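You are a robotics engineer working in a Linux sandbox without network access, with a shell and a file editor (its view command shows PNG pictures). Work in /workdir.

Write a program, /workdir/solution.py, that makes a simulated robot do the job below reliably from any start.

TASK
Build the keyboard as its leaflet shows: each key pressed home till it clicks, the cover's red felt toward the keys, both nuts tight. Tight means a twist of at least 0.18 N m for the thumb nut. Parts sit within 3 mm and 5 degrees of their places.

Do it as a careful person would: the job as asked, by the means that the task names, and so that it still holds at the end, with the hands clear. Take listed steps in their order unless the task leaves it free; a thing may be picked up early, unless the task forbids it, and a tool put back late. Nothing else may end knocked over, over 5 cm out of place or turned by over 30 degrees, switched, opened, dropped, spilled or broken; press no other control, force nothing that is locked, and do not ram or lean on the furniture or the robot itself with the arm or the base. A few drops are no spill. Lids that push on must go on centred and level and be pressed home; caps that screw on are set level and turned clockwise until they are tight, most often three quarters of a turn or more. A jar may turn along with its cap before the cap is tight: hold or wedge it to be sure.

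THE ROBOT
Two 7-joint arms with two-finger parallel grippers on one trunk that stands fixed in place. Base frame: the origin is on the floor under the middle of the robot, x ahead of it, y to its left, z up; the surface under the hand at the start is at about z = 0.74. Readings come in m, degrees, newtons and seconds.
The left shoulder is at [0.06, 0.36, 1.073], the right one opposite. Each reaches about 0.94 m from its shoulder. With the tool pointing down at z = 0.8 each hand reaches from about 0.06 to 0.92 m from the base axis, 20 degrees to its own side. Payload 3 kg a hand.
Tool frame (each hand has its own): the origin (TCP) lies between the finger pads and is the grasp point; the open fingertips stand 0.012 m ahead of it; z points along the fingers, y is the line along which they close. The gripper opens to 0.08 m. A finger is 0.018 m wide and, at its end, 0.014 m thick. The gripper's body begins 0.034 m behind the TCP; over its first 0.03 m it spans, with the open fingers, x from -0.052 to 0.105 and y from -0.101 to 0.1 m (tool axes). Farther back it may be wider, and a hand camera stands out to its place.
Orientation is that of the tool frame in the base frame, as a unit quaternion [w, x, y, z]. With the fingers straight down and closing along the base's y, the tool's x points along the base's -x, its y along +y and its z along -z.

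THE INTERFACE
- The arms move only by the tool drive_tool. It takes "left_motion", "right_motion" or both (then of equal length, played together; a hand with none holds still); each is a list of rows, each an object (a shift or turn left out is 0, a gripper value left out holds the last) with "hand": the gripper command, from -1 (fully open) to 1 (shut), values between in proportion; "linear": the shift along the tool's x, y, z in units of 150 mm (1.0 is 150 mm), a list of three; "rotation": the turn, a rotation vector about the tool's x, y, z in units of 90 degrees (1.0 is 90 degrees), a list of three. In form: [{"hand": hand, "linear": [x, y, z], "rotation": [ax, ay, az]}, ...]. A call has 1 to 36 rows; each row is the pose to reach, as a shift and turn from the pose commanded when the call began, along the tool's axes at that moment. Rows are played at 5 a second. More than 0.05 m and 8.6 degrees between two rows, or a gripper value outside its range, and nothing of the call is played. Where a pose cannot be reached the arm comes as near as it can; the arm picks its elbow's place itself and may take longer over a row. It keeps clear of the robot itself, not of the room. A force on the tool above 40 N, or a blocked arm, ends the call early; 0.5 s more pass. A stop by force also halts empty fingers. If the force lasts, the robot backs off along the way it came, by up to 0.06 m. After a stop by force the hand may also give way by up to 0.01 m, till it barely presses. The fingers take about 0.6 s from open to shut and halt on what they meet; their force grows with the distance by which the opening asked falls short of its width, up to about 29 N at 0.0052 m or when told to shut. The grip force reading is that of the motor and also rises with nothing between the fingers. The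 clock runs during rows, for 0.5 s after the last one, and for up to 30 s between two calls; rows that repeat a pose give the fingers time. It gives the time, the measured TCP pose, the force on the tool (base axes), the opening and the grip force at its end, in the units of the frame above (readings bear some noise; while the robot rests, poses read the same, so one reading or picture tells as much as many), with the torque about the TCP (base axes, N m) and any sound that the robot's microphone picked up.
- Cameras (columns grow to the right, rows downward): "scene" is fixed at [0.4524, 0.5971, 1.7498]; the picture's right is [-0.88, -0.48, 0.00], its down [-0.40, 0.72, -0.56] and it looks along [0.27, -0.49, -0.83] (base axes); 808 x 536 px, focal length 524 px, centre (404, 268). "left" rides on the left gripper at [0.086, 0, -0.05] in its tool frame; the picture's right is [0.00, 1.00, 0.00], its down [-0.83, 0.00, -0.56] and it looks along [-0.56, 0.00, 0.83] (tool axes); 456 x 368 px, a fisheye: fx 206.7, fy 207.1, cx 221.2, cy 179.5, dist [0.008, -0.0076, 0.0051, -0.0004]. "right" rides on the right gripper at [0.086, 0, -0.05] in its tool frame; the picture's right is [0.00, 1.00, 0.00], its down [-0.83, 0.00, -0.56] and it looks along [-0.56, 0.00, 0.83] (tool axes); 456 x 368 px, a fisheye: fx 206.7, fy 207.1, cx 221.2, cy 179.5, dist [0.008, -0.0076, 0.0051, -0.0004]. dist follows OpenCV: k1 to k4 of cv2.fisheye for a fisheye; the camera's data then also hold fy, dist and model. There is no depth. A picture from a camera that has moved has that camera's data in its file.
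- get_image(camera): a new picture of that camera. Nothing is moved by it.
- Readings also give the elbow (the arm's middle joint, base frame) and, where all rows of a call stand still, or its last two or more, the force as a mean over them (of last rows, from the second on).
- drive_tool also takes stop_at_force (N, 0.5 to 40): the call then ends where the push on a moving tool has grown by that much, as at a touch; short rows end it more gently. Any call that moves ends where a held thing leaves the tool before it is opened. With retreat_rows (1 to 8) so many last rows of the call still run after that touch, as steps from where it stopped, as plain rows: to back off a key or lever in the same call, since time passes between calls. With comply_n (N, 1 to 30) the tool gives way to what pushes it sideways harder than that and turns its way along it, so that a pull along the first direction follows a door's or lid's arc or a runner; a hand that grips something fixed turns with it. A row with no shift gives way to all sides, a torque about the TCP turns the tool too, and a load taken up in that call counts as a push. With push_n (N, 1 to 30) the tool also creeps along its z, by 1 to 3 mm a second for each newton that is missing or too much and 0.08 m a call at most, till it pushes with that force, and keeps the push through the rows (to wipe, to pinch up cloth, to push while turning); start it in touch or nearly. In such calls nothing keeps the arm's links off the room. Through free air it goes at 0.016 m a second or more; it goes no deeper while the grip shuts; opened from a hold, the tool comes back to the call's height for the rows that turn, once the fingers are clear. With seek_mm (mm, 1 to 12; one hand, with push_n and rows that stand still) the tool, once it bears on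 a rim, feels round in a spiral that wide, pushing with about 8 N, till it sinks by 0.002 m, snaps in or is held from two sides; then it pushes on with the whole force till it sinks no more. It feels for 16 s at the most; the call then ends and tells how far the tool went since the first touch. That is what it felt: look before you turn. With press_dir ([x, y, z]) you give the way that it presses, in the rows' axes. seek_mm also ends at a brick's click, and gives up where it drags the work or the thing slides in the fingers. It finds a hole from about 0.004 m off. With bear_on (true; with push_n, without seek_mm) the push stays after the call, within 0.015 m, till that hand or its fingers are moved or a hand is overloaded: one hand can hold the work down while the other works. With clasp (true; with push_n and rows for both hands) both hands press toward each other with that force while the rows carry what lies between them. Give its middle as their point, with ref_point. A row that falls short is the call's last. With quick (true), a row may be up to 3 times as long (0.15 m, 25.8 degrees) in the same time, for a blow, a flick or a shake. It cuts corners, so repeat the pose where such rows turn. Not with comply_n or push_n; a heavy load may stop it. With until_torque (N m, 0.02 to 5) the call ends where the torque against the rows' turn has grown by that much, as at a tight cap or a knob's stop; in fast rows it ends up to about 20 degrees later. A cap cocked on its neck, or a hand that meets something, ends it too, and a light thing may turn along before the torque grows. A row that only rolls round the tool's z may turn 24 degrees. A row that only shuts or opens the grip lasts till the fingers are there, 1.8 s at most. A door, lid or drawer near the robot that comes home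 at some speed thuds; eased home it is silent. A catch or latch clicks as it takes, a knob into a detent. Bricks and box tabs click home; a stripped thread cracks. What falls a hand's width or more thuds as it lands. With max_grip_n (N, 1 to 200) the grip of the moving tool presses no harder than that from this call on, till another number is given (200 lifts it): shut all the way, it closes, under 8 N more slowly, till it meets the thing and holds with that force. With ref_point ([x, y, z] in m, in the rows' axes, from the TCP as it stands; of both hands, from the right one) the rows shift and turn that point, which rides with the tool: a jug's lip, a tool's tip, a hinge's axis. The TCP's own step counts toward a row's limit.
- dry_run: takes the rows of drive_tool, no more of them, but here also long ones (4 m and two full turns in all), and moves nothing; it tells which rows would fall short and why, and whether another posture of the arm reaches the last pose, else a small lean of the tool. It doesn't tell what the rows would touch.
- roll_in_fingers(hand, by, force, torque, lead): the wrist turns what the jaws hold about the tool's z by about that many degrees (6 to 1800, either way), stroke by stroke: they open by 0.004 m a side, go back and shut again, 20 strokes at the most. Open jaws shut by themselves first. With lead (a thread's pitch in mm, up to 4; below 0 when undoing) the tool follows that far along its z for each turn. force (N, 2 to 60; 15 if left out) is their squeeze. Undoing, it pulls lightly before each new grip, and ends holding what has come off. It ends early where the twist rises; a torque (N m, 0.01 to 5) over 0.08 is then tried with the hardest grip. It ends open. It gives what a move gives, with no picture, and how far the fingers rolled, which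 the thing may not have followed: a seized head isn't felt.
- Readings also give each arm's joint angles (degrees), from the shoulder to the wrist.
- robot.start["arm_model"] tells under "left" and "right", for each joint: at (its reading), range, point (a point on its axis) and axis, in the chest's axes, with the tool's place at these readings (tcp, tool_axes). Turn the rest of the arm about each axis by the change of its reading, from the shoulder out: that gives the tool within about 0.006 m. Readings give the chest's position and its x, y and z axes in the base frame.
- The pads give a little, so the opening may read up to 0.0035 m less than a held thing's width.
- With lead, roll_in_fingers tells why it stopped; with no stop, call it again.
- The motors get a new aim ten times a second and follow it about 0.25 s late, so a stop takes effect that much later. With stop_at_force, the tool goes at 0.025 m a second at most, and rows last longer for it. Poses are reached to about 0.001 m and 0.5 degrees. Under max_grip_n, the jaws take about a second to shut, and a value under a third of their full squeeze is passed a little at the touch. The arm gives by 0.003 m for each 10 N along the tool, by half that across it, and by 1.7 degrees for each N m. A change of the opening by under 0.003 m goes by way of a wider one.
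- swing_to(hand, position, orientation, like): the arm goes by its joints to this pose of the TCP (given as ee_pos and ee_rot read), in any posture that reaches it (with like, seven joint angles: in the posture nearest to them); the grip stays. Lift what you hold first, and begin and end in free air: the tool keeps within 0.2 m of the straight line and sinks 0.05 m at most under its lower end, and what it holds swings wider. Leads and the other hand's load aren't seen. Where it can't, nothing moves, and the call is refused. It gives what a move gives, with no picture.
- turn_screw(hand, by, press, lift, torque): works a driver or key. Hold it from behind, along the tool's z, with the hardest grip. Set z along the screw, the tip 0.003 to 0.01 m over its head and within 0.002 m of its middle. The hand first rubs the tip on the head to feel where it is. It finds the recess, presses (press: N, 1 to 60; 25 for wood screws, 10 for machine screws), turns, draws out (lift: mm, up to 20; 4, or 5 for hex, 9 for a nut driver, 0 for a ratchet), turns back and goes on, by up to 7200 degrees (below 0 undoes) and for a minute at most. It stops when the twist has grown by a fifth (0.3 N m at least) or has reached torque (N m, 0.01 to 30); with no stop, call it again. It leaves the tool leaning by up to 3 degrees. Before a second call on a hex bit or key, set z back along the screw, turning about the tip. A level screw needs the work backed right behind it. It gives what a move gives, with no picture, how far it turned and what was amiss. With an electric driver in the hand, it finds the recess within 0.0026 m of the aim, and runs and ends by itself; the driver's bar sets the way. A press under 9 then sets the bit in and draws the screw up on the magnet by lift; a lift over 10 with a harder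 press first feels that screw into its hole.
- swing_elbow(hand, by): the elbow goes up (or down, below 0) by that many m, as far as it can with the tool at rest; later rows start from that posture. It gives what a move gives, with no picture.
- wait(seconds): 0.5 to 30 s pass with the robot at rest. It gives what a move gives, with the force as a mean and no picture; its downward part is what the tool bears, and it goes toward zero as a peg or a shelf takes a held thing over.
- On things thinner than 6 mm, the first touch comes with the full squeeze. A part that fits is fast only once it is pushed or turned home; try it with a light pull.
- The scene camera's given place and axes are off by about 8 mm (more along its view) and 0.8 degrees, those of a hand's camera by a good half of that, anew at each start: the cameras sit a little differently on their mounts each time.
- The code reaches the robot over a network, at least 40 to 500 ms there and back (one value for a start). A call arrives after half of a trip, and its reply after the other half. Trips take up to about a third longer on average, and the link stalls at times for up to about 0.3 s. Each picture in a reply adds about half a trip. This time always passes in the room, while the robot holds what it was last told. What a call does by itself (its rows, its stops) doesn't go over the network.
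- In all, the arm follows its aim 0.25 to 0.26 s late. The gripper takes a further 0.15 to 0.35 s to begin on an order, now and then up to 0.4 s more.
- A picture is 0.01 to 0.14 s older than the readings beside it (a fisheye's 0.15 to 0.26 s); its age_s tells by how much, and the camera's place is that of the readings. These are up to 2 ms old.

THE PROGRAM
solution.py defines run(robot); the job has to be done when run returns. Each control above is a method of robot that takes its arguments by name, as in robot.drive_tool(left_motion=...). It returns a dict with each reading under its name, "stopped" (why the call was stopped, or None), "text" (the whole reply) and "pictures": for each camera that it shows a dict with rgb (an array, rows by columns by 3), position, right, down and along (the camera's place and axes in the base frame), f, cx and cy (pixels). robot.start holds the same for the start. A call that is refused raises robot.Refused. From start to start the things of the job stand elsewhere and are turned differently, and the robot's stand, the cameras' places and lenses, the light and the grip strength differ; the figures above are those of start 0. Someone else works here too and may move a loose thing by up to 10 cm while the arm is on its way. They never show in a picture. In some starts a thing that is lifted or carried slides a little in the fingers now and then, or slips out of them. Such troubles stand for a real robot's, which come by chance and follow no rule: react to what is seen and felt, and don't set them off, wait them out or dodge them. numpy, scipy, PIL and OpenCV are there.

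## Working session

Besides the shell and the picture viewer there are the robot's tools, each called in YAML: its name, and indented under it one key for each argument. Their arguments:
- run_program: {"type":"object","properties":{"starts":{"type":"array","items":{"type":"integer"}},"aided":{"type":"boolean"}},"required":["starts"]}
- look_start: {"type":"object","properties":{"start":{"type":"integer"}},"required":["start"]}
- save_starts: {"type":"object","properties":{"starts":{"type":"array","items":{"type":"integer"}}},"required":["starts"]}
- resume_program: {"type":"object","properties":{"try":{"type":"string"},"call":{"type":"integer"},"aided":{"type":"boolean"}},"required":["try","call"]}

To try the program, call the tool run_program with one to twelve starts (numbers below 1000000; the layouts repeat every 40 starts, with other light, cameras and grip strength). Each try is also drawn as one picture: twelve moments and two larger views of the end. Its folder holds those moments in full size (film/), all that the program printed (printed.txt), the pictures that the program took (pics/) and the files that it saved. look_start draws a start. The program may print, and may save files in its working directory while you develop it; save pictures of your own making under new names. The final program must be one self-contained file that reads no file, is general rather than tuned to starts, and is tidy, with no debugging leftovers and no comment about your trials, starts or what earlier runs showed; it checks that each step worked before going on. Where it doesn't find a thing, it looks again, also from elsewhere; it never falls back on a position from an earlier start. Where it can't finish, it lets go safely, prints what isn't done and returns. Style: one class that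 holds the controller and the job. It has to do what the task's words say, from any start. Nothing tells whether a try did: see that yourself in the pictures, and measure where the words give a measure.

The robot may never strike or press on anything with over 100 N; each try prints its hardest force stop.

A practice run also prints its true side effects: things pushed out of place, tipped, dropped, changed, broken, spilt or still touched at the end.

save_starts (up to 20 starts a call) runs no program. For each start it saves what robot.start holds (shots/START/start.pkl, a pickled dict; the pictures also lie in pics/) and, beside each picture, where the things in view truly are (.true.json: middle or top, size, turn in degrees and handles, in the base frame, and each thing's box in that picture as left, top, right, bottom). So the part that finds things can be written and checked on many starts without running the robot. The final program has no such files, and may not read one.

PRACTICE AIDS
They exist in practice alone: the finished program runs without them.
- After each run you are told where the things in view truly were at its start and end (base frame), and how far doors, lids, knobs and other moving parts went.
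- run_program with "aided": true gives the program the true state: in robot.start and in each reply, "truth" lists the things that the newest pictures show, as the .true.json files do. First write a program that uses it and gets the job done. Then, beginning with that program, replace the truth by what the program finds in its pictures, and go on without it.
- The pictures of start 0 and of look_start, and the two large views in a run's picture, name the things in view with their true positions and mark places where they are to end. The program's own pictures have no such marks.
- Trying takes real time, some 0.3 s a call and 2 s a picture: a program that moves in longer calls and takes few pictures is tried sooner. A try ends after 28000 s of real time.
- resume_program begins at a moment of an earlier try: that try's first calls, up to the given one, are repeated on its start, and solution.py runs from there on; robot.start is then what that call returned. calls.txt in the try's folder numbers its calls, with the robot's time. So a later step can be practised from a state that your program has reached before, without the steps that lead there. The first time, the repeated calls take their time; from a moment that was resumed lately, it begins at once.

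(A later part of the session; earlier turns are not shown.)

run_program:
  starts: [21,23,25,27,30,31,37,39,7,10]
  aided: true

```text
start 21: the program ran to its end; ended at 1751 s after 985 calls; force stops 0; side effects: none; picture: runs/022_start21/film.png
truly, at the start (base frame, m): hinge cover middle [0.655, -0.32, 0.757], turned -88.0 degrees; white piano key middle [0.75, 0.239, 0.761], turned -92.0 degrees; white piano key middle [0.619, 0.232, 0.761], turned -25.0 degrees; white piano key middle [0.514, 0.328, 0.761], turned -178.0 degrees; white piano key middle [0.595, 0.127, 0.761], turned -93.0 degrees; white piano key middle [0.672, 0.374, 0.757], turned -164.0 degrees; white piano key middle [0.481, 0.096, 0.757], turned -153.0 degrees; white piano key middle [0.813, 0.071, 0.761], turned -7.0 degrees; white piano key middle [0.59, 0.391, 0.756], turned -10.0 degrees; black piano key middle [0.466, -0.165, 0.746], turned 49.0 degrees; black piano key middle [0.645, -0.477, 0.755], turned 49.0 degrees; black piano key middle [0.565, -0.266, 0.767], turned 81.0 degrees; black piano key middle [0.771, -0.492, 0.755], turned 67.0 degrees; black piano key middle [0.757, -0.245, 0.767], turned 94.0 degrees; thumb nut middle [0.78, -0.367, 0.758], turned -44.0 degrees; thumb nut middle [0.718, -0.292, 0.758], turned 165.0 degrees
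truly, at the end (base frame, m): hinge cover middle [0.732, -0.071, 0.79], turned -90.0 degrees; white piano key middle [0.662, -0.059, 0.775], turned -90.0 degrees; white piano key middle [0.662, -0.083, 0.775], turned -90.0 degrees; white piano key middle [0.662, -0.13, 0.775], turned -90.0 degrees; white piano key middle [0.662, 0.011, 0.775], turned -90.0 degrees; white piano key middle [0.662, -0.106, 0.775], turned -90.0 degrees; white piano key middle [0.662, -0.012, 0.775], turned -90.0 degrees; white piano key middle [0.662, -0.036, 0.775], turned -90.0 degrees; white piano key middle [0.662, -0.153, 0.775], turned -90.0 degrees; black piano key middle [0.683, -0.118, 0.781], turned -90.0 degrees; black piano key middle [0.684, -0.024, 0.781], turned -90.0 degrees; black piano key middle [0.684, -0.071, 0.781], turned -90.0 degrees; black piano key middle [0.683, -0.095, 0.781], turned -90.0 degrees; black piano key middle [0.684, -0.001, 0.781], turned -90.0 degrees; thumb nut middle [0.74, -0.141, 0.801], turned -71.0 degrees; thumb nut middle [0.74, -0.001, 0.801], turned -179.0 degrees

start 23: the program ran to its end; ended at 5868 s after 2741 calls; force stops 19, the hardest at 55 N; side effects: none; picture: runs/022_start23/film.png
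truly, at the start (base frame, m): hinge cover middle [0.578, -0.427, 0.757], turned 165.0 degrees; white piano key middle [0.506, 0.15, 0.761], turned -77.0 degrees; white piano key middle [0.505, 0.2, 0.761], turned 91.0 degrees; white piano key middle [0.653, 0.292, 0.761], turned 11.0 degrees; white piano key middle [0.832, 0.147, 0.761], turned -173.0 degrees; white piano key middle [0.529, 0.358, 0.749], turned 88.0 degrees; white piano key middle [0.787, 0.338, 0.761], turned 77.0 degrees; white piano key middle [0.784, -0.031, 0.761], turned 0.0 degrees; white piano key middle [0.545, -0.06, 0.761], turned -180.0 degrees; black piano key middle [0.778, -0.498, 0.755], turned 59.0 degrees; black piano key middle [0.517, -0.155, 0.767], turned 114.0 degrees; black piano key middle [0.806, -0.251, 0.767], turned -111.0 degrees; black piano key middle [0.517, -0.258, 0.767], turned -13.0 degrees; black piano key middle [0.798, -0.426, 0.767], turned -91.0 degrees; thumb nut middle [0.823, -0.359, 0.758], turned -119.0 degrees; thumb nut middle [0.672, -0.246, 0.758], turned 174.0 degrees
truly, at the end (base frame, m): hinge cover middle [0.641, -0.374, 0.789], turned -155.0 degrees; white piano key middle [0.687, -0.277, 0.775], turned -156.0 degrees; white piano key middle [0.666, -0.286, 0.775], turned -156.0 degrees; white piano key middle [0.559, -0.334, 0.774], turned -156.0 degrees; white piano key middle [0.623, -0.305, 0.774], turned -156.0 degrees; white piano key middle [0.58, -0.325, 0.774], turned -156.0 degrees; white piano key middle [0.601, -0.315, 0.774], turned -156.0 degrees; white piano key middle [0.644, -0.296, 0.774], turned -156.0 degrees; white piano key middle [0.537, -0.344, 0.773], turned -156.0 degrees; black piano key middle [0.599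, -0.34, 0.78], turned -156.0 degrees; black piano key middle [0.685, -0.301, 0.78], turned -156.0 degrees; black piano key middle [0.621, -0.33, 0.78], turned -156.0 degrees; black piano key middle [0.578, -0.349, 0.781], turned -155.0 degrees; black piano key middle [0.664, -0.311, 0.78], turned -156.0 degrees; thumb nut middle [0.58, -0.41, 0.8], turned -123.0 degrees; thumb nut middle [0.708, -0.353, 0.801], turned 86.0 degrees
Setback: the fingers did not get the left-notch key squarely
Setback: the no-notch key does not click this way round
Setback: the fingers met something beside the nut
Setback: no way to grip the nut on its stud
Setback: no way to grip the nut on its stud
Setback: the case is not where it was
Setback: the nut left the fingers
Setback: the nut is stuck
Setback: the nut left the fingers
Setback: the nut left the fingers
Setback: the nut is stuck
Setback: the case is not where it was
Setback: the nut left the fingers
Setback: a nut is missing
Setback: the right arm was stopped on its way
Setback: the right arm was stopped on its way
Setback: the right arm was stopped on its way
Setback: the nut is no longer where it was
Setback: the nut is no longer where it was
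Setback: the hand touched something on its way to the nut
Setback: the nut is no longer where it was
Setback: the right arm was stopped on its way
Setback: the right arm was stopped on its way
Setback: the nut is no longer where it was
Setback: the nut is no longer where it was
Setback: the right arm was stopped on its way
Setback: the nut is no longer where it was
Setback: the right arm was stopped on its way
Setback: the right arm was stopped on its way
Setback: the right arm was stopped on its way
Setback: the nut is no longer where it was
Setback: the nut is no longer where it was
Setback: the right arm was stopped on its way
Setback: the nut is no longer where it was
Setback: the hand touched something on its way to the nut
Stopped: gave up on the nut. Not done: nut.

start 25: the program ran to its end; ended at 2252 s after 1132 calls; force stops 0; side effects: none; picture: runs/022_start25/film.png
truly, at the start (base frame, m): hinge cover middle [0.747, -0.349, 0.755], turned -9.0 degrees; white piano key middle [0.75, 0.339, 0.761], turned -92.0 degrees; white piano key middle [0.661, 0.294, 0.761], turned 93.0 degrees; white piano key middle [0.467, 0.286, 0.756], turned 140.0 degrees; white piano key middle [0.49, 0.099, 0.759], turned 66.0 degrees; white piano key middle [0.821, 0.122, 0.761], turned -7.0 degrees; white piano key middle [0.526, 0.424, 0.761], turned -157.0 degrees; white piano key middle [0.75, 0.227, 0.761], turned -93.0 degrees; white piano key middle [0.789, 0.45, 0.759], turned 133.0 degrees; black piano key middle [0.522, -0.23, 0.767], turned -127.0 degrees; black piano key middle [0.474, -0.054, 0.762], turned 122.0 degrees; black piano key middle [0.787, -0.142, 0.767], turned 118.0 degrees; black piano key middle [0.695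, -0.247, 0.767], turned -91.0 degrees; black piano key middle [0.579, -0.315, 0.767], turned -121.0 degrees; thumb nut middle [0.647, -0.191, 0.758], turned 69.0 degrees; thumb nut middle [0.789, -0.037, 0.758], turned 59.0 degrees
truly, at the end (base frame, m): hinge cover middle [0.731, 0.029, 0.79], turned -89.0 degrees; white piano key middle [0.661, 0.04, 0.775], turned -89.0 degrees; white piano key middle [0.661, 0.017, 0.775], turned -90.0 degrees; white piano key middle [0.661, -0.03, 0.775], turned -89.0 degrees; white piano key middle [0.66, 0.111, 0.775], turned -90.0 degrees; white piano key middle [0.66, 0.087, 0.775], turned -89.0 degrees; white piano key middle [0.661, -0.007, 0.775], turned -89.0 degrees; white piano key middle [0.66, 0.064, 0.775], turned -89.0 degrees; white piano key middle [0.662, -0.054, 0.775], turned -90.0 degrees; black piano key middle [0.682, 0.076, 0.781], turned -90.0 degrees; black piano key middle [0.681, 0.099, 0.781], turned -90.0 degrees; black piano key middle [0.682, 0.029, 0.781], turned -89.0 degrees; black piano key middle [0.683, -0.018, 0.781], turned -90.0 degrees; black piano key middle [0.682, 0.005, 0.781], turned -89.0 degrees; thumb nut middle [0.739, -0.041, 0.801], turned 77.0 degrees; thumb nut middle [0.738, 0.099, 0.801], turned 19.0 degrees
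Setback: the no-notch key does not click this way round
Setback: the left-notch key sits too deep in the fingers

start 27: the program ran to its end; ended at 2358 s after 1079 calls; force stops 0; side effects: none; picture: runs/022_start27/film.png
truly, at the start (base frame, m): hinge cover middle [0.372, -0.311, 0.745], turned 74.0 degrees; white piano key middle [0.75, 0.239, 0.761], turned -92.0 degrees; white piano key middle [0.687, 0.189, 0.761], turned 95.0 degrees; white piano key middle [0.504, 0.364, 0.75], turned 18.0 degrees; white piano key middle [0.506, 0.005, 0.761], turned -57.0 degrees; white piano key middle [0.714, 0.355, 0.758], turned -126.0 degrees; white piano key middle [0.504, 0.116, 0.761], turned 72.0 degrees; white piano key middle [0.75, 0.127, 0.761], turned -93.0 degrees; white piano key middle [0.595, 0.264, 0.761], turned 105.0 degrees; black piano key middle [0.564, -0.155, 0.767], turned 10.0 degrees; black piano key middle [0.662, -0.478, 0.755], turned 127.0 degrees; black piano key middle [0.833, -0.035, 0.767], turned -23.0 degrees; black piano key middle [0.764, -0.463, 0.755], turned 114.0 degrees; black piano key middle [0.773, -0.408, 0.767], turned 111.0 degrees; thumb nut middle [0.536, -0.304, 0.758], turned 166.0 degrees; thumb nut middle [0.784, -0.248, 0.758], turned -52.0 degrees
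truly, at the end (base frame, m): hinge cover middle [0.372, -0.311, 0.745], turned 74.0 degrees; white piano key middle [0.66, -0.06, 0.775], turned -90.0 degrees; white piano key middle [0.66, -0.084, 0.775], turned -90.0 degrees; white piano key middle [0.66, -0.131, 0.775], turned -90.0 degrees; white piano key middle [0.66, 0.01, 0.775], turned -90.0 degrees; white piano key middle [0.66, -0.107, 0.775], turned -90.0 degrees; white piano key middle [0.66, -0.013, 0.775], turned -90.0 degrees; white piano key middle [0.66, -0.037, 0.775], turned -90.0 degrees; white piano key middle [0.66, -0.154, 0.775], turned -90.0 degrees; black piano key middle [0.682, -0.001, 0.781], turned -90.0 degrees; black piano key middle [0.682, -0.025, 0.781], turned -90.0 degrees; black piano key middle [0.829, -0.03, 0.758], turned 160.0 degrees; black piano key middle [0.682, -0.119, 0.781], turned -90.0 degrees; black piano key middle [0.682, -0.072, 0.781], turned -90.0 degrees; thumb nut middle [0.536, -0.304, 0.758], turned 166.0 degrees; thumb nut middle [0.784, -0.248, 0.758], turned -52.0 degrees
Setback: no way to get at the black key
Setback: no way to get at the black key
Setback: no way to get at the black key
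Setback: no way to get at the black key
Setback: the both-notch key sits too deep in the fingers
Setback: the no-notch key does not click this way round
Setback: no way to get at the black key
Setback: no way to get at the black key
Setback: no way to get at the black key
Setback: no way to get at the black key
Setback: no way to get at the black key
Setback: no way to get at the black key
Setback: no way to get at the black key
Setback: no way to get at the black key
Setback: no way to get at the black key
Setback: no way to get at the black key
Setback: no way to get at the black key
Setback: no way to get at the black key
Setback: no way to get at the black key
Setback: no way to get at the black key
Setback: no way to get at the black key
Setback: no way to get at the black key
Setback: no way to get at the black key
Setback: no way to get at the black key
Setback: no way to get at the black key
Setback: no way to get at the black key
Setback: no way to get at the black key
Setback: no way to get at the black key
Setback: no way to get at the black key
Setback: no way to get at the black key
Setback: no way to get at the black key
Setback: no way to get at the black key
Setback: no way to get at the black key
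Setback: no way to get at the black key
Setback: no way to get at the black key
Setback: no way to get at the black key
Stopped: gave up on the black key. Not done: black key, cover, nut, nut.

start 30: the program ran to its end; ended at 2359 s after 1335 calls; force stops 0; side effects: none; picture: runs/022_start30/film.png
truly, at the start (base frame, m): hinge cover middle [0.552, -0.213, 0.757], turned -98.0 degrees; white piano key middle [0.636, 0.47, 0.751], turned -82.0 degrees; white piano key middle [0.757, 0.447, 0.761], turned 19.0 degrees; white piano key middle [0.681, 0.334, 0.761], turned 86.0 degrees; white piano key middle [0.645, 0.227, 0.761], turned -93.0 degrees; white piano key middle [0.848, 0.395, 0.761], turned -178.0 degrees; white piano key middle [0.795, 0.265, 0.761], turned -171.0 degrees; white piano key middle [0.857, 0.106, 0.761], turned 176.0 degrees; white piano key middle [0.517, 0.147, 0.757], turned 121.0 degrees; black piano key middle [0.852, -0.37, 0.751], turned 89.0 degrees; black piano key middle [0.804, -0.194, 0.767], turned 77.0 degrees; black piano key middle [0.697, -0.319, 0.767], turned -79.0 degrees; black piano key middle [0.859, -0.005, 0.767], turned 60.0 degrees; black piano key middle [0.73, -0.221, 0.767], turned 152.0 degrees; thumb nut middle [0.61, -0.032, 0.758], turned 85.0 degrees; thumb nut middle [0.74, -0.147, 0.758], turned -68.0 degrees
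truly, at the end (base frame, m): hinge cover middle [0.778, 0.028, 0.79], turned -89.0 degrees; white piano key middle [0.708, 0.04, 0.775], turned -90.0 degrees; white piano key middle [0.708, -0.007, 0.775], turned -90.0 degrees; white piano key middle [0.708, 0.063, 0.775], turned -90.0 degrees; white piano key middle [0.708, 0.11, 0.775], turned -90.0 degrees; white piano key middle [0.708, 0.016, 0.775], turned -90.0 degrees; white piano key middle [0.708, 0.087, 0.775], turned -90.0 degrees; white piano key middle [0.709, -0.031, 0.775], turned -90.0 degrees; white piano key middle [0.709, -0.054, 0.775], turned -89.0 degrees; black piano key middle [0.73, 0.005, 0.781], turned -90.0 degrees; black piano key middle [0.73, 0.028, 0.781], turned -90.0 degrees; black piano key middle [0.729, 0.075, 0.781], turned -90.0 degrees; black piano key middle [0.729, 0.099, 0.781], turned -90.0 degrees; black piano key middle [0.73, -0.019, 0.781], turned -89.0 degrees; thumb nut middle [0.786, 0.098, 0.801], turned 26.0 degrees; thumb nut middle [0.787, -0.042, 0.801], turned 80.0 degrees
Setback: no free way for the left hand
Setback: the fingers did not get the both-notch key squarely
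Setback: the fingers did not get the both-notch key squarely
Setback: the no-notch key does not click this way round
Setback: the fingers did not get the black key squarely

start 31: the program ran to its end; ended at 1973 s after 1145 calls; force stops 0; side effects: none; picture: runs/022_start31/film.png
truly, at the start (base frame, m): hinge cover middle [0.705, -0.22, 0.757], turned -88.0 degrees; white piano key middle [0.8, 0.339, 0.761], turned -92.0 degrees; white piano key middle [0.525, 0.235, 0.75], turned 88.0 degrees; white piano key middle [0.647, 0.496, 0.749], turned -89.0 degrees; white piano key middle [0.645, 0.227, 0.761], turned -93.0 degrees; white piano key middle [0.661, 0.415, 0.761], turned 109.0 degrees; white piano key middle [0.8, 0.283, 0.761], turned -88.0 degrees; white piano key middle [0.828, 0.42, 0.761], turned -38.0 degrees; white piano key middle [0.551, 0.049, 0.761], turned 8.0 degrees; black piano key middle [0.792, -0.398, 0.755], turned -105.0 degrees; black piano key middle [0.533, -0.116, 0.763], turned 67.0 degrees; black piano key middle [0.881, -0.27, 0.767], turned -3.0 degrees; black piano key middle [0.868, 0.016, 0.767], turned 7.0 degrees; black piano key middle [0.81, -0.31, 0.767], turned -88.0 degrees; thumb nut middle [0.566, -0.328, 0.758], turned -36.0 degrees; thumb nut middle [0.616, -0.148, 0.758], turned 105.0 degrees
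truly, at the end (base frame, m): hinge cover middle [0.78, 0.028, 0.79], turned -90.0 degrees; white piano key middle [0.709, 0.04, 0.775], turned -90.0 degrees; white piano key middle [0.709, 0.016, 0.775], turned -90.0 degrees; white piano key middle [0.709, -0.031, 0.775], turned -90.0 degrees; white piano key middle [0.709, 0.11, 0.775], turned -90.0 degrees; white piano key middle [0.709, -0.007, 0.775], turned -90.0 degrees; white piano key middle [0.709, 0.087, 0.775], turned -90.0 degrees; white piano key middle [0.709, 0.063, 0.775], turned -90.0 degrees; white piano key middle [0.709, -0.054, 0.775], turned -90.0 degrees; black piano key middle [0.731, 0.005, 0.781], turned -90.0 degrees; black piano key middle [0.731, 0.028, 0.781], turned -90.0 degrees; black piano key middle [0.731, -0.019, 0.781], turned -90.0 degrees; black piano key middle [0.73, 0.099, 0.781], turned -90.0 degrees; black piano key middle [0.73, 0.075, 0.781], turned -90.0 degrees; thumb nut middle [0.787, -0.042, 0.801], turned 180.0 degrees; thumb nut middle [0.787, 0.098, 0.801], turned 105.0 degrees
Setback: the left-notch key left the fingers
Setback: the left arm fell short
Setback: the both-notch key sits too deep in the fingers

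start 37: the program ran to its end; ended at 4673 s after 2183 calls; force stops 0; side effects: none; picture: runs/022_start37/film.png
truly, at the start (base frame, m): hinge cover middle [0.586, -0.267, 0.757], turned -120.0 degrees; white piano key middle [0.781, 0.287, 0.761], turned -93.0 degrees; white piano key middle [0.479, 0.354, 0.756], turned 28.0 degrees; white piano key middle [0.747, 0.543, 0.749], turned -91.0 degrees; white piano key middle [0.795, 0.092, 0.761], turned -10.0 degrees; white piano key middle [0.69, 0.462, 0.761], turned -76.0 degrees; white piano key middle [0.645, 0.361, 0.761], turned 90.0 degrees; white piano key middle [0.613, 0.527, 0.749], turned -95.0 degrees; white piano key middle [0.481, 0.119, 0.758], turned -72.0 degrees; black piano key middle [0.759, -0.299, 0.765], turned -151.0 degrees; black piano key middle [0.509, -0.042, 0.767], turned 78.0 degrees; black piano key middle [0.826, -0.031, 0.767], turned -36.0 degrees; black piano key middle [0.795, -0.115, 0.767], turned 97.0 degrees; black piano key middle [0.697, -0.329, 0.755], turned -161.0 degrees; thumb nut middle [0.512, -0.126, 0.758], turned 16.0 degrees; thumb nut middle [0.429, -0.149, 0.746], turned 43.0 degrees
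truly, at the end (base frame, m): hinge cover middle [0.628, 0.192, 0.79], turned 113.0 degrees; white piano key middle [0.697, 0.21, 0.775], turned 114.0 degrees; white piano key middle [0.687, 0.232, 0.775], turned 114.0 degrees; white piano key middle [0.668, 0.275, 0.775], turned 114.0 degrees; white piano key middle [0.725, 0.146, 0.775], turned 114.0 degrees; white piano key middle [0.678, 0.253, 0.775], turned 114.0 degrees; white piano key middle [0.716, 0.167, 0.775], turned 114.0 degrees; white piano key middle [0.706, 0.189, 0.775], turned 114.0 degrees; white piano key middle [0.659, 0.296, 0.775], turned 114.0 degrees; black piano key middle [0.691, 0.169, 0.781], turned 114.0 degrees; black piano key middle [0.701, 0.148, 0.781], turned 114.0 degrees; black piano key middle [0.672, 0.212, 0.781], turned 114.0 degrees; black piano key middle [0.653, 0.255, 0.781], turned 114.0 degrees; black piano key middle [0.663, 0.234, 0.781], turned 114.0 degrees; thumb nut middle [0.649, 0.126, 0.801], turned -66.0 degrees; thumb nut middle [0.724, 0.021, 0.758], turned -148.0 degrees
Setback: the fingers did not get the black key squarely
Setback: a black key is not where it was
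Setback: the nut is not on its stud
Setback: the fingers did not get the nut squarely
Setback: the nut is stuck
Setback: the nut is stuck
Setback: the nut is stuck
Setback: the nut is stuck
Setback: the nut is stuck
Setback: the nut is stuck
Setback: the nut is stuck
Setback: the nut is stuck
Setback: the nut is stuck
Setback: the nut is stuck
Setback: the nut is stuck
Setback: the nut is stuck
Setback: the nut is stuck
Setback: the nut is stuck
Setback: the nut is stuck
Setback: the nut is stuck
Setback: the nut is stuck
Setback: the nut is stuck
Setback: the nut is stuck
Setback: the nut is stuck
Setback: the nut is stuck
Setback: the nut is stuck
Setback: the nut is stuck
Setback: the nut is stuck
Setback: the nut is stuck
Setback: the nut is stuck
Setback: the nut is stuck
Setback: the nut is stuck
Stopped: gave up on the nut. Not done: nut.

start 39: the program ran to its end; ended at 2309 s after 1222 calls; force stops 0; side effects: none; picture: runs/022_start39/film.png
truly, at the start (base frame, m): hinge cover middle [0.818, -0.219, 0.757], turned 156.0 degrees; white piano key middle [0.615, 0.409, 0.749], turned 92.0 degrees; white piano key middle [0.549, 0.148, 0.761], turned 153.0 degrees; white piano key middle [0.793, 0.449, 0.755], turned 1.0 degrees; white piano key middle [0.59, -0.105, 0.761], turned -27.0 degrees; white piano key middle [0.806, 0.26, 0.761], turned 71.0 degrees; white piano key middle [0.852, 0.077, 0.761], turned 4.0 degrees; white piano key middle [0.8, 0.177, 0.761], turned -93.0 degrees; white piano key middle [0.67, 0.205, 0.761], turned -172.0 degrees; black piano key middle [0.84, -0.452, 0.755], turned -82.0 degrees; black piano key middle [0.868, -0.041, 0.767], turned 26.0 degrees; black piano key middle [0.601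, -0.368, 0.767], turned 57.0 degrees; black piano key middle [0.823, -0.372, 0.767], turned -33.0 degrees; black piano key middle [0.706, -0.438, 0.755], turned 99.0 degrees; thumb nut middle [0.672, -0.34, 0.758], turned -152.0 degrees; thumb nut middle [0.749, -0.333, 0.758], turned -90.0 degrees
truly, at the end (base frame, m): hinge cover middle [0.779, -0.023, 0.79], turned -92.0 degrees; white piano key middle [0.708, -0.009, 0.775], turned -92.0 degrees; white piano key middle [0.71, 0.038, 0.775], turned -92.0 degrees; white piano key middle [0.706, -0.08, 0.775], turned -92.0 degrees; white piano key middle [0.711, 0.061, 0.775], turned -92.0 degrees; white piano key middle [0.707, -0.056, 0.775], turned -91.0 degrees; white piano key middle [0.708, -0.033, 0.775], turned -91.0 degrees; white piano key middle [0.709, 0.014, 0.775], turned -92.0 degrees; white piano key middle [0.705, -0.103, 0.775], turned -92.0 degrees; black piano key middle [0.729, -0.045, 0.781], turned -91.0 degrees; black piano key middle [0.732, 0.049, 0.781], turned -92.0 degrees; black piano key middle [0.73, -0.022, 0.781], turned -92.0 degrees; black piano key middle [0.728, -0.069, 0.781], turned -92.0 degrees; black piano key middle [0.731, 0.025, 0.781], turned -91.0 degrees; thumb nut middle [0.784, -0.093, 0.801], turned 42.0 degrees; thumb nut middle [0.788, 0.047, 0.801], turned 121.0 degrees
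Setback: the no-notch key does not click this way round

start 7: the program ran to its end; ended at 5921 s after 3289 calls; force stops 0; side effects: none; picture: runs/022_start7/film.png
truly, at the start (base frame, m): hinge cover middle [0.705, -0.17, 0.757], turned -88.0 degrees; white piano key middle [0.774, 0.342, 0.761], turned -82.0 degrees; white piano key middle [0.54, 0.226, 0.759], turned -95.0 degrees; white piano key middle [0.539, 0.437, 0.759], turned 143.0 degrees; white piano key middle [0.801, 0.504, 0.754], turned -90.0 degrees; white piano key middle [0.78, 0.399, 0.761], turned 96.0 degrees; white piano key middle [0.736, 0.269, 0.761], turned 80.0 degrees; white piano key middle [0.886, 0.441, 0.761], turned -180.0 degrees; white piano key middle [0.657, 0.537, 0.756], turned -169.0 degrees; black piano key middle [0.591, 0.155, 0.767], turned -42.0 degrees; black piano key middle [0.57, -0.009, 0.767], turned -160.0 degrees; black piano key middle [0.81, -0.17, 0.767], turned -86.0 degrees; black piano key middle [0.71, -0.32, 0.761], turned -149.0 degrees; black piano key middle [0.854, 0.021, 0.767], turned -120.0 degrees; thumb nut middle [0.881, -0.171, 0.758], turned 51.0 degrees; thumb nut middle [0.585, -0.135, 0.758], turned -168.0 degrees
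truly, at the end (base frame, m): hinge cover middle [0.705, -0.17, 0.757], turned -88.0 degrees; white piano key middle [0.71, 0.161, 0.775], turned -90.0 degrees; white piano key middle [0.71, 0.137, 0.775], turned -90.0 degrees; white piano key middle [0.492, 0.537, 0.749], turned 150.0 degrees; white piano key middle [0.802, 0.503, 0.754], turned -93.0 degrees; white piano key middle [0.78, 0.399, 0.761], turned 96.0 degrees; white piano key middle [0.63, 0.398, 0.761], turned -30.0 degrees; white piano key middle [0.71, 0.114, 0.775], turned -90.0 degrees; white piano key middle [0.657, 0.538, 0.756], turned -169.0 degrees; black piano key middle [0.591, 0.155, 0.767], turned -42.0 degrees; black piano key middle [0.57, -0.009, 0.767], turned -160.0 degrees; black piano key middle [0.812, -0.19, 0.758], turned 95.0 degrees; black piano key middle [0.71, -0.321, 0.761], turned -149.0 degrees; black piano key middle [0.854, 0.021, 0.767], turned -120.0 degrees; thumb nut middle [0.883, -0.188, 0.758], turned 67.0 degrees; thumb nut middle [0.585, -0.135, 0.758], turned -168.0 degrees
Setback: a black key is not where it was
Setback: the both-notch key sits too deep in the fingers
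Setback: the fingers did not get the left-notch key squarely
Setback: the fingers did not get the right-notch key squarely
Setback: the right-notch key does not go into its place
Setback: the right-notch key does not go into its place
Setback: the right-notch key does not go into its place
Setback: the right-notch key does not go into its place
Setback: the right-notch key does not go into its place
Setback: the right-notch key does not go into its place
Setback: the right-notch key does not go into its place
Setback: the right-notch key does not go into its place
Setback: the right-notch key does not go into its place
Setback: the right-notch key does not go into its place
Setback: the right-notch key does not go into its place
Setback: the right-notch key does not go into its place
Setback: the right-notch key does not go into its place
Setback: the right-notch key does not go into its place
Setback: the right-notch key does not go into its place
Setback: the right-notch key does not go into its place
Setback: the right-notch key does not go into its place
Setback: the right-notch key does not go into its place
Setback: the right-notch key does not go into its place
Setback: the right-notch key does not go into its place
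Setback: the right-notch key does not go into its place
Setback: the right-notch key does not go into its place
Setback: the right-notch key does not go into its place
Setback: the right-notch key does not go into its place
Setback: the right-notch key does not go into its place
Setback: the right-notch key does not go into its place
Setback: the right-notch key does not go into its place
Stopped: gave up on the right-notch key. Not done: right-notch key, both-notch key, both-notch key, no-notch key, left-notch key, black key, black key, black key, black key, black key, cover, nut, nut.

start 10: the program ran to its end; ended at 2363 s after 1323 calls; force stops 0; side effects: none; picture: runs/022_start10/film.png
truly, at the start (base frame, m): hinge cover middle [0.659, -0.247, 0.757], turned -175.0 degrees; white piano key middle [0.748, 0.488, 0.755], turned 35.0 degrees; white piano key middle [0.598, 0.248, 0.761], turned -134.0 degrees; white piano key middle [0.591, 0.424, 0.761], turned -131.0 degrees; white piano key middle [0.584, 0.125, 0.761], turned 27.0 degrees; white piano key middle [0.854, 0.465, 0.758], turned -3.0 degrees; white piano key middle [0.8, 0.283, 0.761], turned -88.0 degrees; white piano key middle [0.8, 0.227, 0.761], turned -93.0 degrees; white piano key middle [0.54, 0.335, 0.759], turned -103.0 degrees; black piano key middle [0.593, -0.012, 0.767], turned -45.0 degrees; black piano key middle [0.597, -0.096, 0.767], turned 133.0 degrees; black piano key middle [0.879, 0.065, 0.767], turned -7.0 degrees; black piano key middle [0.88, -0.061, 0.767], turned -176.0 degrees; black piano key middle [0.788, -0.383, 0.755], turned 98.0 degrees; thumb nut middle [0.555, -0.327, 0.758], turned -95.0 degrees; thumb nut middle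 [0.813, -0.316, 0.758], turned 146.0 degrees
truly, at the end (base frame, m): hinge cover middle [0.772, 0.022, 0.79], turned -91.0 degrees; white piano key middle [0.702, 0.036, 0.775], turned -92.0 degrees; white piano key middle [0.703, 0.083, 0.775], turned -92.0 degrees; white piano key middle [0.701, -0.034, 0.775], turned -91.0 degrees; white piano key middle [0.704, 0.107, 0.775], turned -91.0 degrees; white piano key middle [0.701, -0.011, 0.775], turned -92.0 degrees; white piano key middle [0.702, 0.013, 0.775], turned -91.0 degrees; white piano key middle [0.703, 0.06, 0.775], turned -91.0 degrees; white piano key middle [0.7, -0.058, 0.775], turned -91.0 degrees; black piano key middle [0.725, 0.095, 0.781], turned -91.0 degrees; black piano key middle [0.723, 0.024, 0.781], turned -92.0 degrees; black piano key middle [0.724, 0.071, 0.781], turned -92.0 degrees; black piano key middle [0.722, -0.023, 0.781], turned -92.0 degrees; black piano key middle [0.723, 0.001, 0.781], turned -92.0 degrees; thumb nut middle [0.778, -0.047, 0.801], turned 105.0 degrees; thumb nut middle [0.781, 0.093, 0.801], turned 36.0 degrees
Setback: the hand touched something on its way to the both-notch key
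Setback: the hand touched something on its way to the both-notch key
Setback: the case is not where it was
```

```bash
cd /workdir; cat lq; grep -n "SETBACK" runs/022_start37/log.txt | head -8 | cut -c1-160; grep -n "SETBACK" runs/022_start23/log.txt | head -12 | cut -c1-160
```

```text
#!/bin/bash
# lq RUN from to [pattern]: decisions only
grep -E "found|inspect =|SETBACK|best_push|choose_move|hemmed|set_down|make_room|do_step|STOP.*|survey|search_case|put_aside" runs/$1/log.txt | grep -vE "^ *[0-9.]+ #[0-9]+ +\. .*force" | sed -E "s/ +/ /g" | awk -v f=$2 -v t=$3 '{n=substr($2,2)+0} n>=f&&n<=t' | grep -E "${4:-.}" | sed -E "s/^ [0-9.]+ //; s/\[ /[/g; s/ \]/]/g; s/-0\.([] ])/0\1/g; s/\.([] ])/\1/g; s/ riv[^|]*\|/ |/; s/ = None//; s/ cpu [0-9]+//" | cut -c1-${W:-190}
668: 1128.2 #617  SETBACK in pick: the fingers did not get the black key squarely
683: 1149.0 #634  SETBACK in inspect: a black key is not where it was
1174: 1915.0 #1066  SETBACK in screw_down: the nut is not on its stud
1210: 2043.4 #1107  SETBACK in pick: the fingers did not get the nut squarely
1246: 2148.5 #1148  SETBACK in pick: the nut is stuck
1281: 2246.7 #1188  SETBACK in pick: the nut is stuck
1312: 2341.8 #1224  SETBACK in pick: the nut is stuck
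1344: 2441.4 #1261  SETBACK in pick: the nut is stuck
396:  827.4 #391  SETBACK in pick: the fingers did not get the left-notch key squarely
1394: 2637.5 #1279  SETBACK in screw_down: the fingers met something beside the nut
1443: 2798.6 #1336   SETBACK in sight_seat: the case is not where it was
1461: 2836.1 #1358    SETBACK in inspect: the nut is no longer where it was
1498: 2950.9 #1404  SETBACK in pick: the nut is stuck
1535: 3055.1 #1445  SETBACK in lower_in: the nut left the fingers
1587: 3220.2 #1513  SETBACK in lower_in: the nut left the fingers
1606: 3277.8 #1534    SETBACK in inspect: the nut is no longer where it was
1645: 3400.3 #1586  SETBACK in pick: the nut is stuck
1681: 3506.6 #1626   SETBACK in sight_seat: the case is not where it was
1692: 3560.1 #1637    SETBACK in set_down: the nut left the fingers
1709: 3601.2 #1662    SETBACK in inspect: the nut is no longer where it was
```

View /workdir/runs/022_start37/film.png

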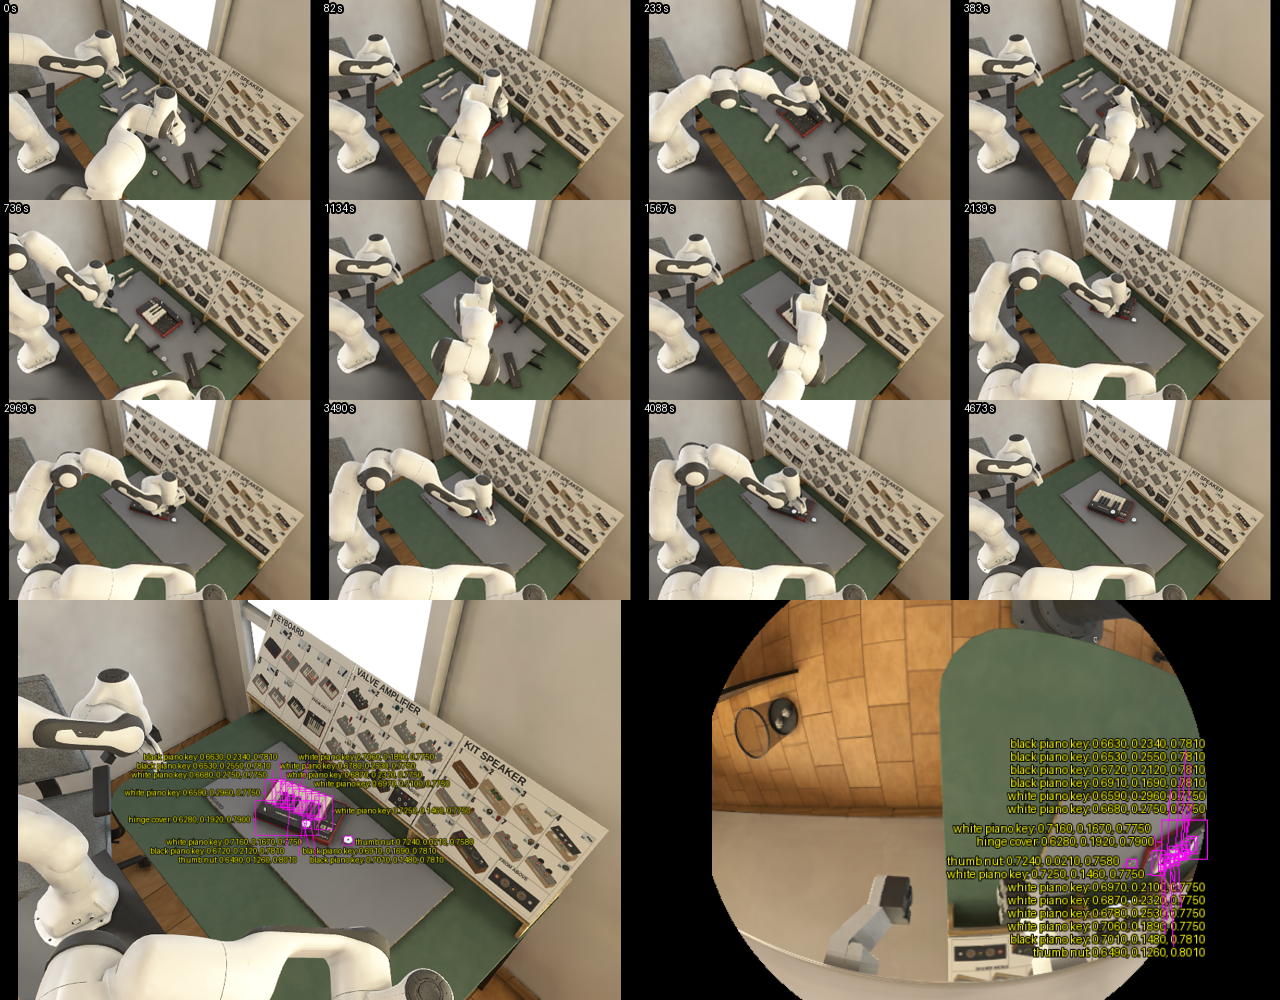

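```bash
cd /workdir; sed -n 1085,1176p runs/022_start37/log.txt | sed -E 's/ +/ /g; s/ j5 \S+//' | grep -v "wait" | cut -c1-185
```

```text
 1773.4 #984 . l 13 ['quick', 'until_torque'] [737.8 148.9 812.2] yaw 180 lean 0 F [6.2, 2.1, 0.2] M -0.01 w 23.8 
 1774.8 #985 . l 1 [] [737.6 148.7 812.1] yaw 180 lean 0 F [-0.7, 0.1, 0.1] M -0.02 w 33.7 
 1777.3 #986 . l 10 ['quick'] [735.7 145.1 812. ] yaw 0 lean 0 F [0.2, -0.1, 1.3] M -0.04 w 33.7 
 1778.3 #987 . l 2 [] [734.8 150.3 811.3] yaw 0 lean 0 F [0.8, -0.4, 0.4] M -0.02 w 33.7 
 1779.3 #988 . l 2 [] [735.8 149.5 812.7] yaw 0 lean 0 F [0.6, -0.5, 0.8] M -0.02 w 33.7 
 1780.2 #989 . l 2 [] [734.8 148.7 811.5] yaw 0 lean 0 F [-0.1, 0.1, -0.5] M 0.01 w 33.7 
 1781.2 #990 . l 2 [] [734.8 148.7 811.6] yaw 0 lean 0 F [-0.7, 0.5, 0.1] M 0.0 w 33.7 
 1782.8 #991 . l 1 ['max_grip_n'] [735.2 149.1 811.5] yaw 0 lean 0 F [-1.7, 1.6, 0.2] M 0.04 w 24.5 
 1786.0 #992 . l 13 ['quick', 'until_torque'] [739.4 148.7 811.2] yaw 180 lean 0 F [-2.8, 2.6, -0.3] M -0.04 w 23.9 
 1787.0 #993 . l 1 [] [739.6 147.1 811.1] yaw -180 lean 0 F [-0.3, -0.7, 0.7] M 0.02 w 33.8 
 1789.6 #994 . l 10 ['quick'] [732.6 148.6 811.1] yaw 1 lean 0 F [0.0, -0.5, -0.1] M 0.0 w 33.8 
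 1790.6 #995 . l 2 [] [735.5 149.3 811.4] yaw 0 lean 0 F [0.7, -0.6, 0.3] M 0.02 w 33.8 
 1792.4 #996 . l 1 ['max_grip_n'] [735.6 148.6 811. ] yaw 0 lean 0 F [0.7, -0.9, -0.4] M 0.02 w 23.6 
 1795.6 #997 . l 13 ['quick', 'until_torque'] [740.8 148.4 810.5] yaw 180 lean 0 F [2.4, 1.9, 0.4] M -0.06 w 23.6 
 1796.5 #998 . l 1 [] [739.3 147. 810.6] yaw 180 lean 0 F [-0.3, -0.8, -0.1] M 0.02 w 33.9 
 1799.1 #999 . l 10 ['quick'] [734. 149.4 810.8] yaw 0 lean 0 F [-1.3, -0.2, 0.3] M -0.02 w 33.9 
 1800.1 #1000 . l 2 [] [734.9 148.8 811.1] yaw 0 lean 1 F [0.4, -0.5, 0.2] M -0.03 w 33.9 
 1801.7 #1001 . l 1 ['max_grip_n'] [734.8 148.4 811.1] yaw 0 lean 1 F [0.0, -0.1, -1.3] M -0.05 w 23.7 
 1804.5 #1002 . l 13 ['quick', 'until_torque'] [740.7 150.2 810.3] yaw -146 lean 0 F [0.0, 2.5, 0.4] M -0.12 w 23.7 STOP stopped in row 11 (left hand): the torque grew by the amount ask
 1805.7 #1003 . l 1 [] [740.7 150.2 810.3] yaw -146 lean 0 F [0.3, 0.2, 0.4] M 0.02 w 33.8 
 1807.8 #1004 . l 8 ['quick'] [733.1 146.5 809.9] yaw 1 lean 1 F [0.4, 0.4, 0.2] M -0.01 w 33.8 
 1808.8 #1005 . l 2 [] [735.3 149.8 811. ] yaw 0 lean 0 F [0.1, 0.2, -1.1] M 0.02 w 33.8 
 1810.0 #1006 . l 1 ['max_grip_n'] [735.1 148.9 811.6] yaw -0 lean 0 F [1.7, -3.1, -0.5] M -0.08 w 24.2 
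 1816.2 #1007 . l 35 ['until_torque'] [736.2 151. 811.6] yaw -44 lean 0 F [-0.1, -0.6, -0.2] M -0.1 w 23.4 STOP stopped in row 16 (left hand): the torque grew by the amount asked; the c
 1817.4 #1008 . l 1 [] [736.3 151. 811.6] yaw -44 lean 0 F [0.0, 0.0, -1.3] M 0.01 w 33.3 
 1818.6 #1009 . l 3 ['quick'] [733.9 149.4 811.7] yaw 0 lean 0 F [-0.3, -0.2, -0.5] M -0.04 w 33.3 
 1819.7 #1010 . l 2 [] [734.8 150.4 810.5] yaw -0 lean 0 F [0.1, -0.2, 0.1] M 0.01 w 33.3 
 1820.7 #1011 . l 2 [] [735.5 149.7 810.3] yaw -0 lean 0 F [-0.3, 0.6, 0.2] M -0.04 w 33.3 
 1821.8 #1012 . l 1 ['max_grip_n'] [734.7 149. 810.2] yaw -0 lean 0 F [-2.3, -3.0, 0.4] M -0.06 w 23.5 
 1822.8 #1013 . l 35 ['until_torque'] [734.4 149.1 810.2] yaw -2 lean 0 F [-0.6, -1.1, 0.8] M -0.11 w 23.4 STOP stopped in row 2 (left hand): the torque grew by the amount asked; the co
 1824.0 #1014 . l 1 [] [734.4 149.1 810.3] yaw -1 lean 0 F [-0.1, 0.5, 0.2] M -0.02 w 33.5 
 1825.0 #1015 . l 2 ['quick'] [735.2 148.6 810.3] yaw 0 lean 0 F [-0.2, 0.6, -0.4] M -0.01 w 33.5 
 1826.2 #1016 . l 1 ['max_grip_n'] [735.5 149. 810.2] yaw 0 lean 0 F [0.2, 1.2, 0.3] M -0.08 w 23.3 
 1827.2 #1017 . l 35 ['until_torque'] [735.2 149.1 810.2] yaw -3 lean 0 F [1.5, -0.2, -0.1] M -0.29 w 23.3 STOP stopped in row 3 (left hand): the torque grew by the amount asked; the co
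 1828.4 #1018 . l 1 [] [735.2 149.1 810.2] yaw -2 lean 0 F [-0.4, 0.2, 0.4] M -0.01 w 33.3 
 1830.0 #1019 . l 5 ['quick'] [734.4 148.6 840.1] yaw -2 lean 0 F [-0.9, -0.4, 1.4] M -0.02 w 33.3 
 1830.0 #1019 screw_down = <nut [736.8 147.9 800.4 -0.1 -0. -0.4] PERCHED sc 0.70 b 0.70 in 0.80 ar 0.00 ld 0.00 riv | d [ -0.2 -2.1 -22.6] yaw -147 tilt 0/0> 
 1830.0 #1019 press nut [78. 70.5 34.5 0. 0. 0. ] 7
 1831.3 #1020 . l 1 [] [734.4 148.6 840.1] yaw -2 lean 0 F [-0.2, 1.3, 0.9] M 0.01 w 0.0 
 1833.0 #1021 . l 5 ['quick'] [736.1 147.7 834.9] yaw -0 lean 0 F [0.8, 0.6, 0.3] M 0.06 w 0.0 
 1836.1 #1022 . l 14 ['stop_at_force'] [737.8 149.2 820.1] yaw -0 lean 0 F [-1.5, 0.3, 1.0] M -0.01 w 0.0 STOP stopped in row 13 (left hand): the force on the tool changed by as much as
 1837.7 #1023 . l 5 ['quick'] [737.7 149.1 847.4] yaw -0 lean 0 F [-0.1, 0.5, 0.6] M -0.02 w 0.0 
 1837.7 #1023 press = 0.0008 
 1837.7 #1023 make_room 
 1837.7 #1023 hemmed_in = [] 
 1837.7 #1023 do_step nut [ 78. -70.5 34.5 0. 0. 0. ]
 1837.7 #1023 inspect <nut [ 429.2 -149. 746.5 -0. -0. 0. ] sc 1.24 b 0.85 in 0.96 ar 0.01 ld 0.31 riv | d [ 0.2 -0. 0.5] yaw -133 tilt 0/0>
 1841.0 #1025 . l 12 ['quick'] [ 477.4 -117. 795.5] yaw -15 lean 0 F [-0.2, -0.4, 0.5] M 0.0 w 0.0 
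 1842.4 #1026 . l 1 [] [ 477.3 -117.1 795.4] yaw -15 lean 0 F [0.1, -0.6, 0.8] M 0.02 w 79.8 
 1843.5 #1028 picture
 1848.1 #1029 . l 17 ['quick'] [381.3 485.1 999.9] yaw -0 lean 0 F [0.2, 0.1, -0.4] M -0.01 w 79.8 
 1851.2 #1031 . r 12 ['quick'] [ 444.8 -118.1 803.3] yaw 60 lean 0 F [0.0, 0.7, 0.3] M 0.01 w 80.0 
 1852.3 #1033 picture
 1859.1 #1035 . r 5 ['quick'] [421.8 -92.3 798.9] yaw 45 lean 0 F [-0.4, 0.4, -0.8] M -0.06 w 80.0 
 1860.2 #1037 picture
 1863.0 #1039 . r 9 ['quick'] [456.2 -73. 808.9] yaw 105 lean 0 F [0.2, 0.1, -0.5] M 0.0 w 80.0 
 1864.1 #1041 picture
 1864.1 #1041 inspect = None <nut [ 428.4 -149.6 746.5 -0. -0. 90. ] sc 1.01 b 0.68 in 0.94 ar 0.07 ld 0.54 riv | d [-0.6 -0.6 0.5] yaw -43 tilt 0/0> cpu 14
 1864.1 #1042 choose_move = <move right [ 429. -149.8 757. ] yaw 162 lean 8 op 41 tw 0 n 1 cost 0.6 -> [735.7 6.3 811.1] yaw 75 lean 8> 
 1864.1 #1042 pick <nut [ 428.4 -149.6 746.5 -0. -0. 90. ] sc 1.01 b 0.68 in 0.94 ar 0.07 ld 0.54 riv | d [-0.6 -0.6 0.5] yaw -43 tilt 0/0> <move right [ 429. -149.8 757. ] yaw 162 lean
 1875.6 #1043 . r 9 ['quick'] [ 429.5 -150.5 811.6] yaw 162 lean 8 F [-1.2, -0.2, 0.4] M 0.04 w 80.0 
 1876.7 #1045 picture
 1876.7 #1045 confirm = [ 0.1 -0.2 -0. 0. 0. 0. ] 
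 1878.5 #1046 . r 1 [] [ 429.6 -150.5 811.6] yaw 162 lean 8 F [-0.8, 0.6, 0.2] M 0.02 w 40.8 
 1882.2 #1047 . r 16 ['stop_at_force'] [ 429.8 -150.4 756.8] yaw 162 lean 8 F [-0.7, 0.4, -0.3] M 0.0 w 40.8 
 1883.2 #1048 . r 2 [] [ 429.3 -149.9 757. ] yaw 162 lean 8 F [0.3, -0.1, -0.5] M 0.0 w 40.8 
 1884.4 #1049 . r 1 ['max_grip_n'] [ 429.2 -149.9 757. ] yaw 162 lean 8 F [-0.7, -0.2, 0.6] M 0.01 w 23.9 
 1886.0 #1050 . r 5 ['quick'] [ 429.5 -152.1 812.1] yaw 162 lean 8 F [-0.3, -0.4, 0.3] M 0.01 w 23.9 
 1887.1 #1052 picture
 1887.1 #1052 fit_held 0.64 [-0.2 1. -0.1 0. -0. 0. ] | d [-0.3 -0.9 -0.6] yaw 28 tilt 0/0
 1887.1 #1052 lower_in [ 78. -70.5 34.5 0. 0. 0. ]
 1891.3 #1053 . r 15 ['quick'] [733.7 8.2 834.9] yaw 30 lean 8 F [-0.2, -0.2, -0.1] M -0.04 w 23.9 
 1892.6 #1055 picture
 1892.6 #1055 fit_held 0.75 [ 0.4 -1. 0.1 -0. -0. -0. ] | d [ 1.1 -0.2 -0.6] yaw 28 tilt 0/1
 1892.6 #1055 sight_seat = None [ 0.4 1.5 -0. 0.1 -0. 0. ] 
 1894.7 #1056 . r 2 [] [738.2 8.3 835. ] yaw 30 lean 8 F [0.1, -0.4, 0.1] M 0.03 w 23.9 
 1896.9 #1057 . r 8 ['stop_at_force'] [739.2 9.9 825.1] yaw 30 lean 8 F [0.2, 0.9, -0.3] M -0.02 w 23.9 
 1897.9 #1058 . r 2 [] [736.7 8.7 824.7] yaw 30 lean 8 F [-0.6, 0.0, 0.3] M 0.03 w 23.9 
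 1902.7 #1059 . r 21 ['stop_at_force'] [736.9 7.6 810.6] yaw 30 lean 8 F [0.3, -0.3, 0.1] M -0.02 w 23.2 
 1902.7 #1059 lower_in = -0.0002 
 1902.7 #1059 screw_down [ 78. -70.5 34.5 0. 0. 0. ] -0.0002
 1902.7 #1059 turning_range = [-70, 130] 
 1904.1 #1060 . r 1 ['max_grip_n'] [736.9 7.6 810.7] yaw 30 lean 8 F [0.2, -0.2, 0.1] M 0.04 w 23.7 
 1905.9 #1061 . r 6 ['quick', 'until_torque'] [736.9 10.6 810.5] yaw -40 lean 8 F [0.4, 0.1, -1.2] M 0.01 w 23.7 
 1907.0 #1062 . r 1 [] [736.9 10.6 810.5] yaw -40 lean 8 F [-0.2, 0.0, 0.5] M 0.0 w 32.7 
 1909.6 #1063 . r 10 ['quick'] [739.7 7.4 810.2] yaw 140 lean 8 F [-0.7, 0.1, 1.2] M 0.03 w 32.7 
 1912.2 #1064 . r 1 ['max_grip_n'] [739.8 7.4 810.1] yaw 140 lean 8 F [0.3, 0.3, -0.4] M -0.06 w 0.0 
 1913.4 #1065 . r 1 [] [739.8 7.4 810.1] yaw 140 lean 8 F [0.8, -0.6, -0.1] M -0.03 w 33.1 
 1915.0 #1066 . r 5 ['quick'] [739. 7. 841.7] yaw 140 lean 8 F [-0.2, -0.2, 0.6] M 0.0 w 33.1 
 1915.0 #1066 SETBACK in screw_down: the nut is not on its stud
 1915.0 #1066 recover the nut is not on its stud
 1919.7 #1067 . r 17 ['quick'] [ 381.1 -479.1 996.2] yaw -0 lean 0 F [0.2, 0.1, -0.2] M -0.01 w 33.1 
```

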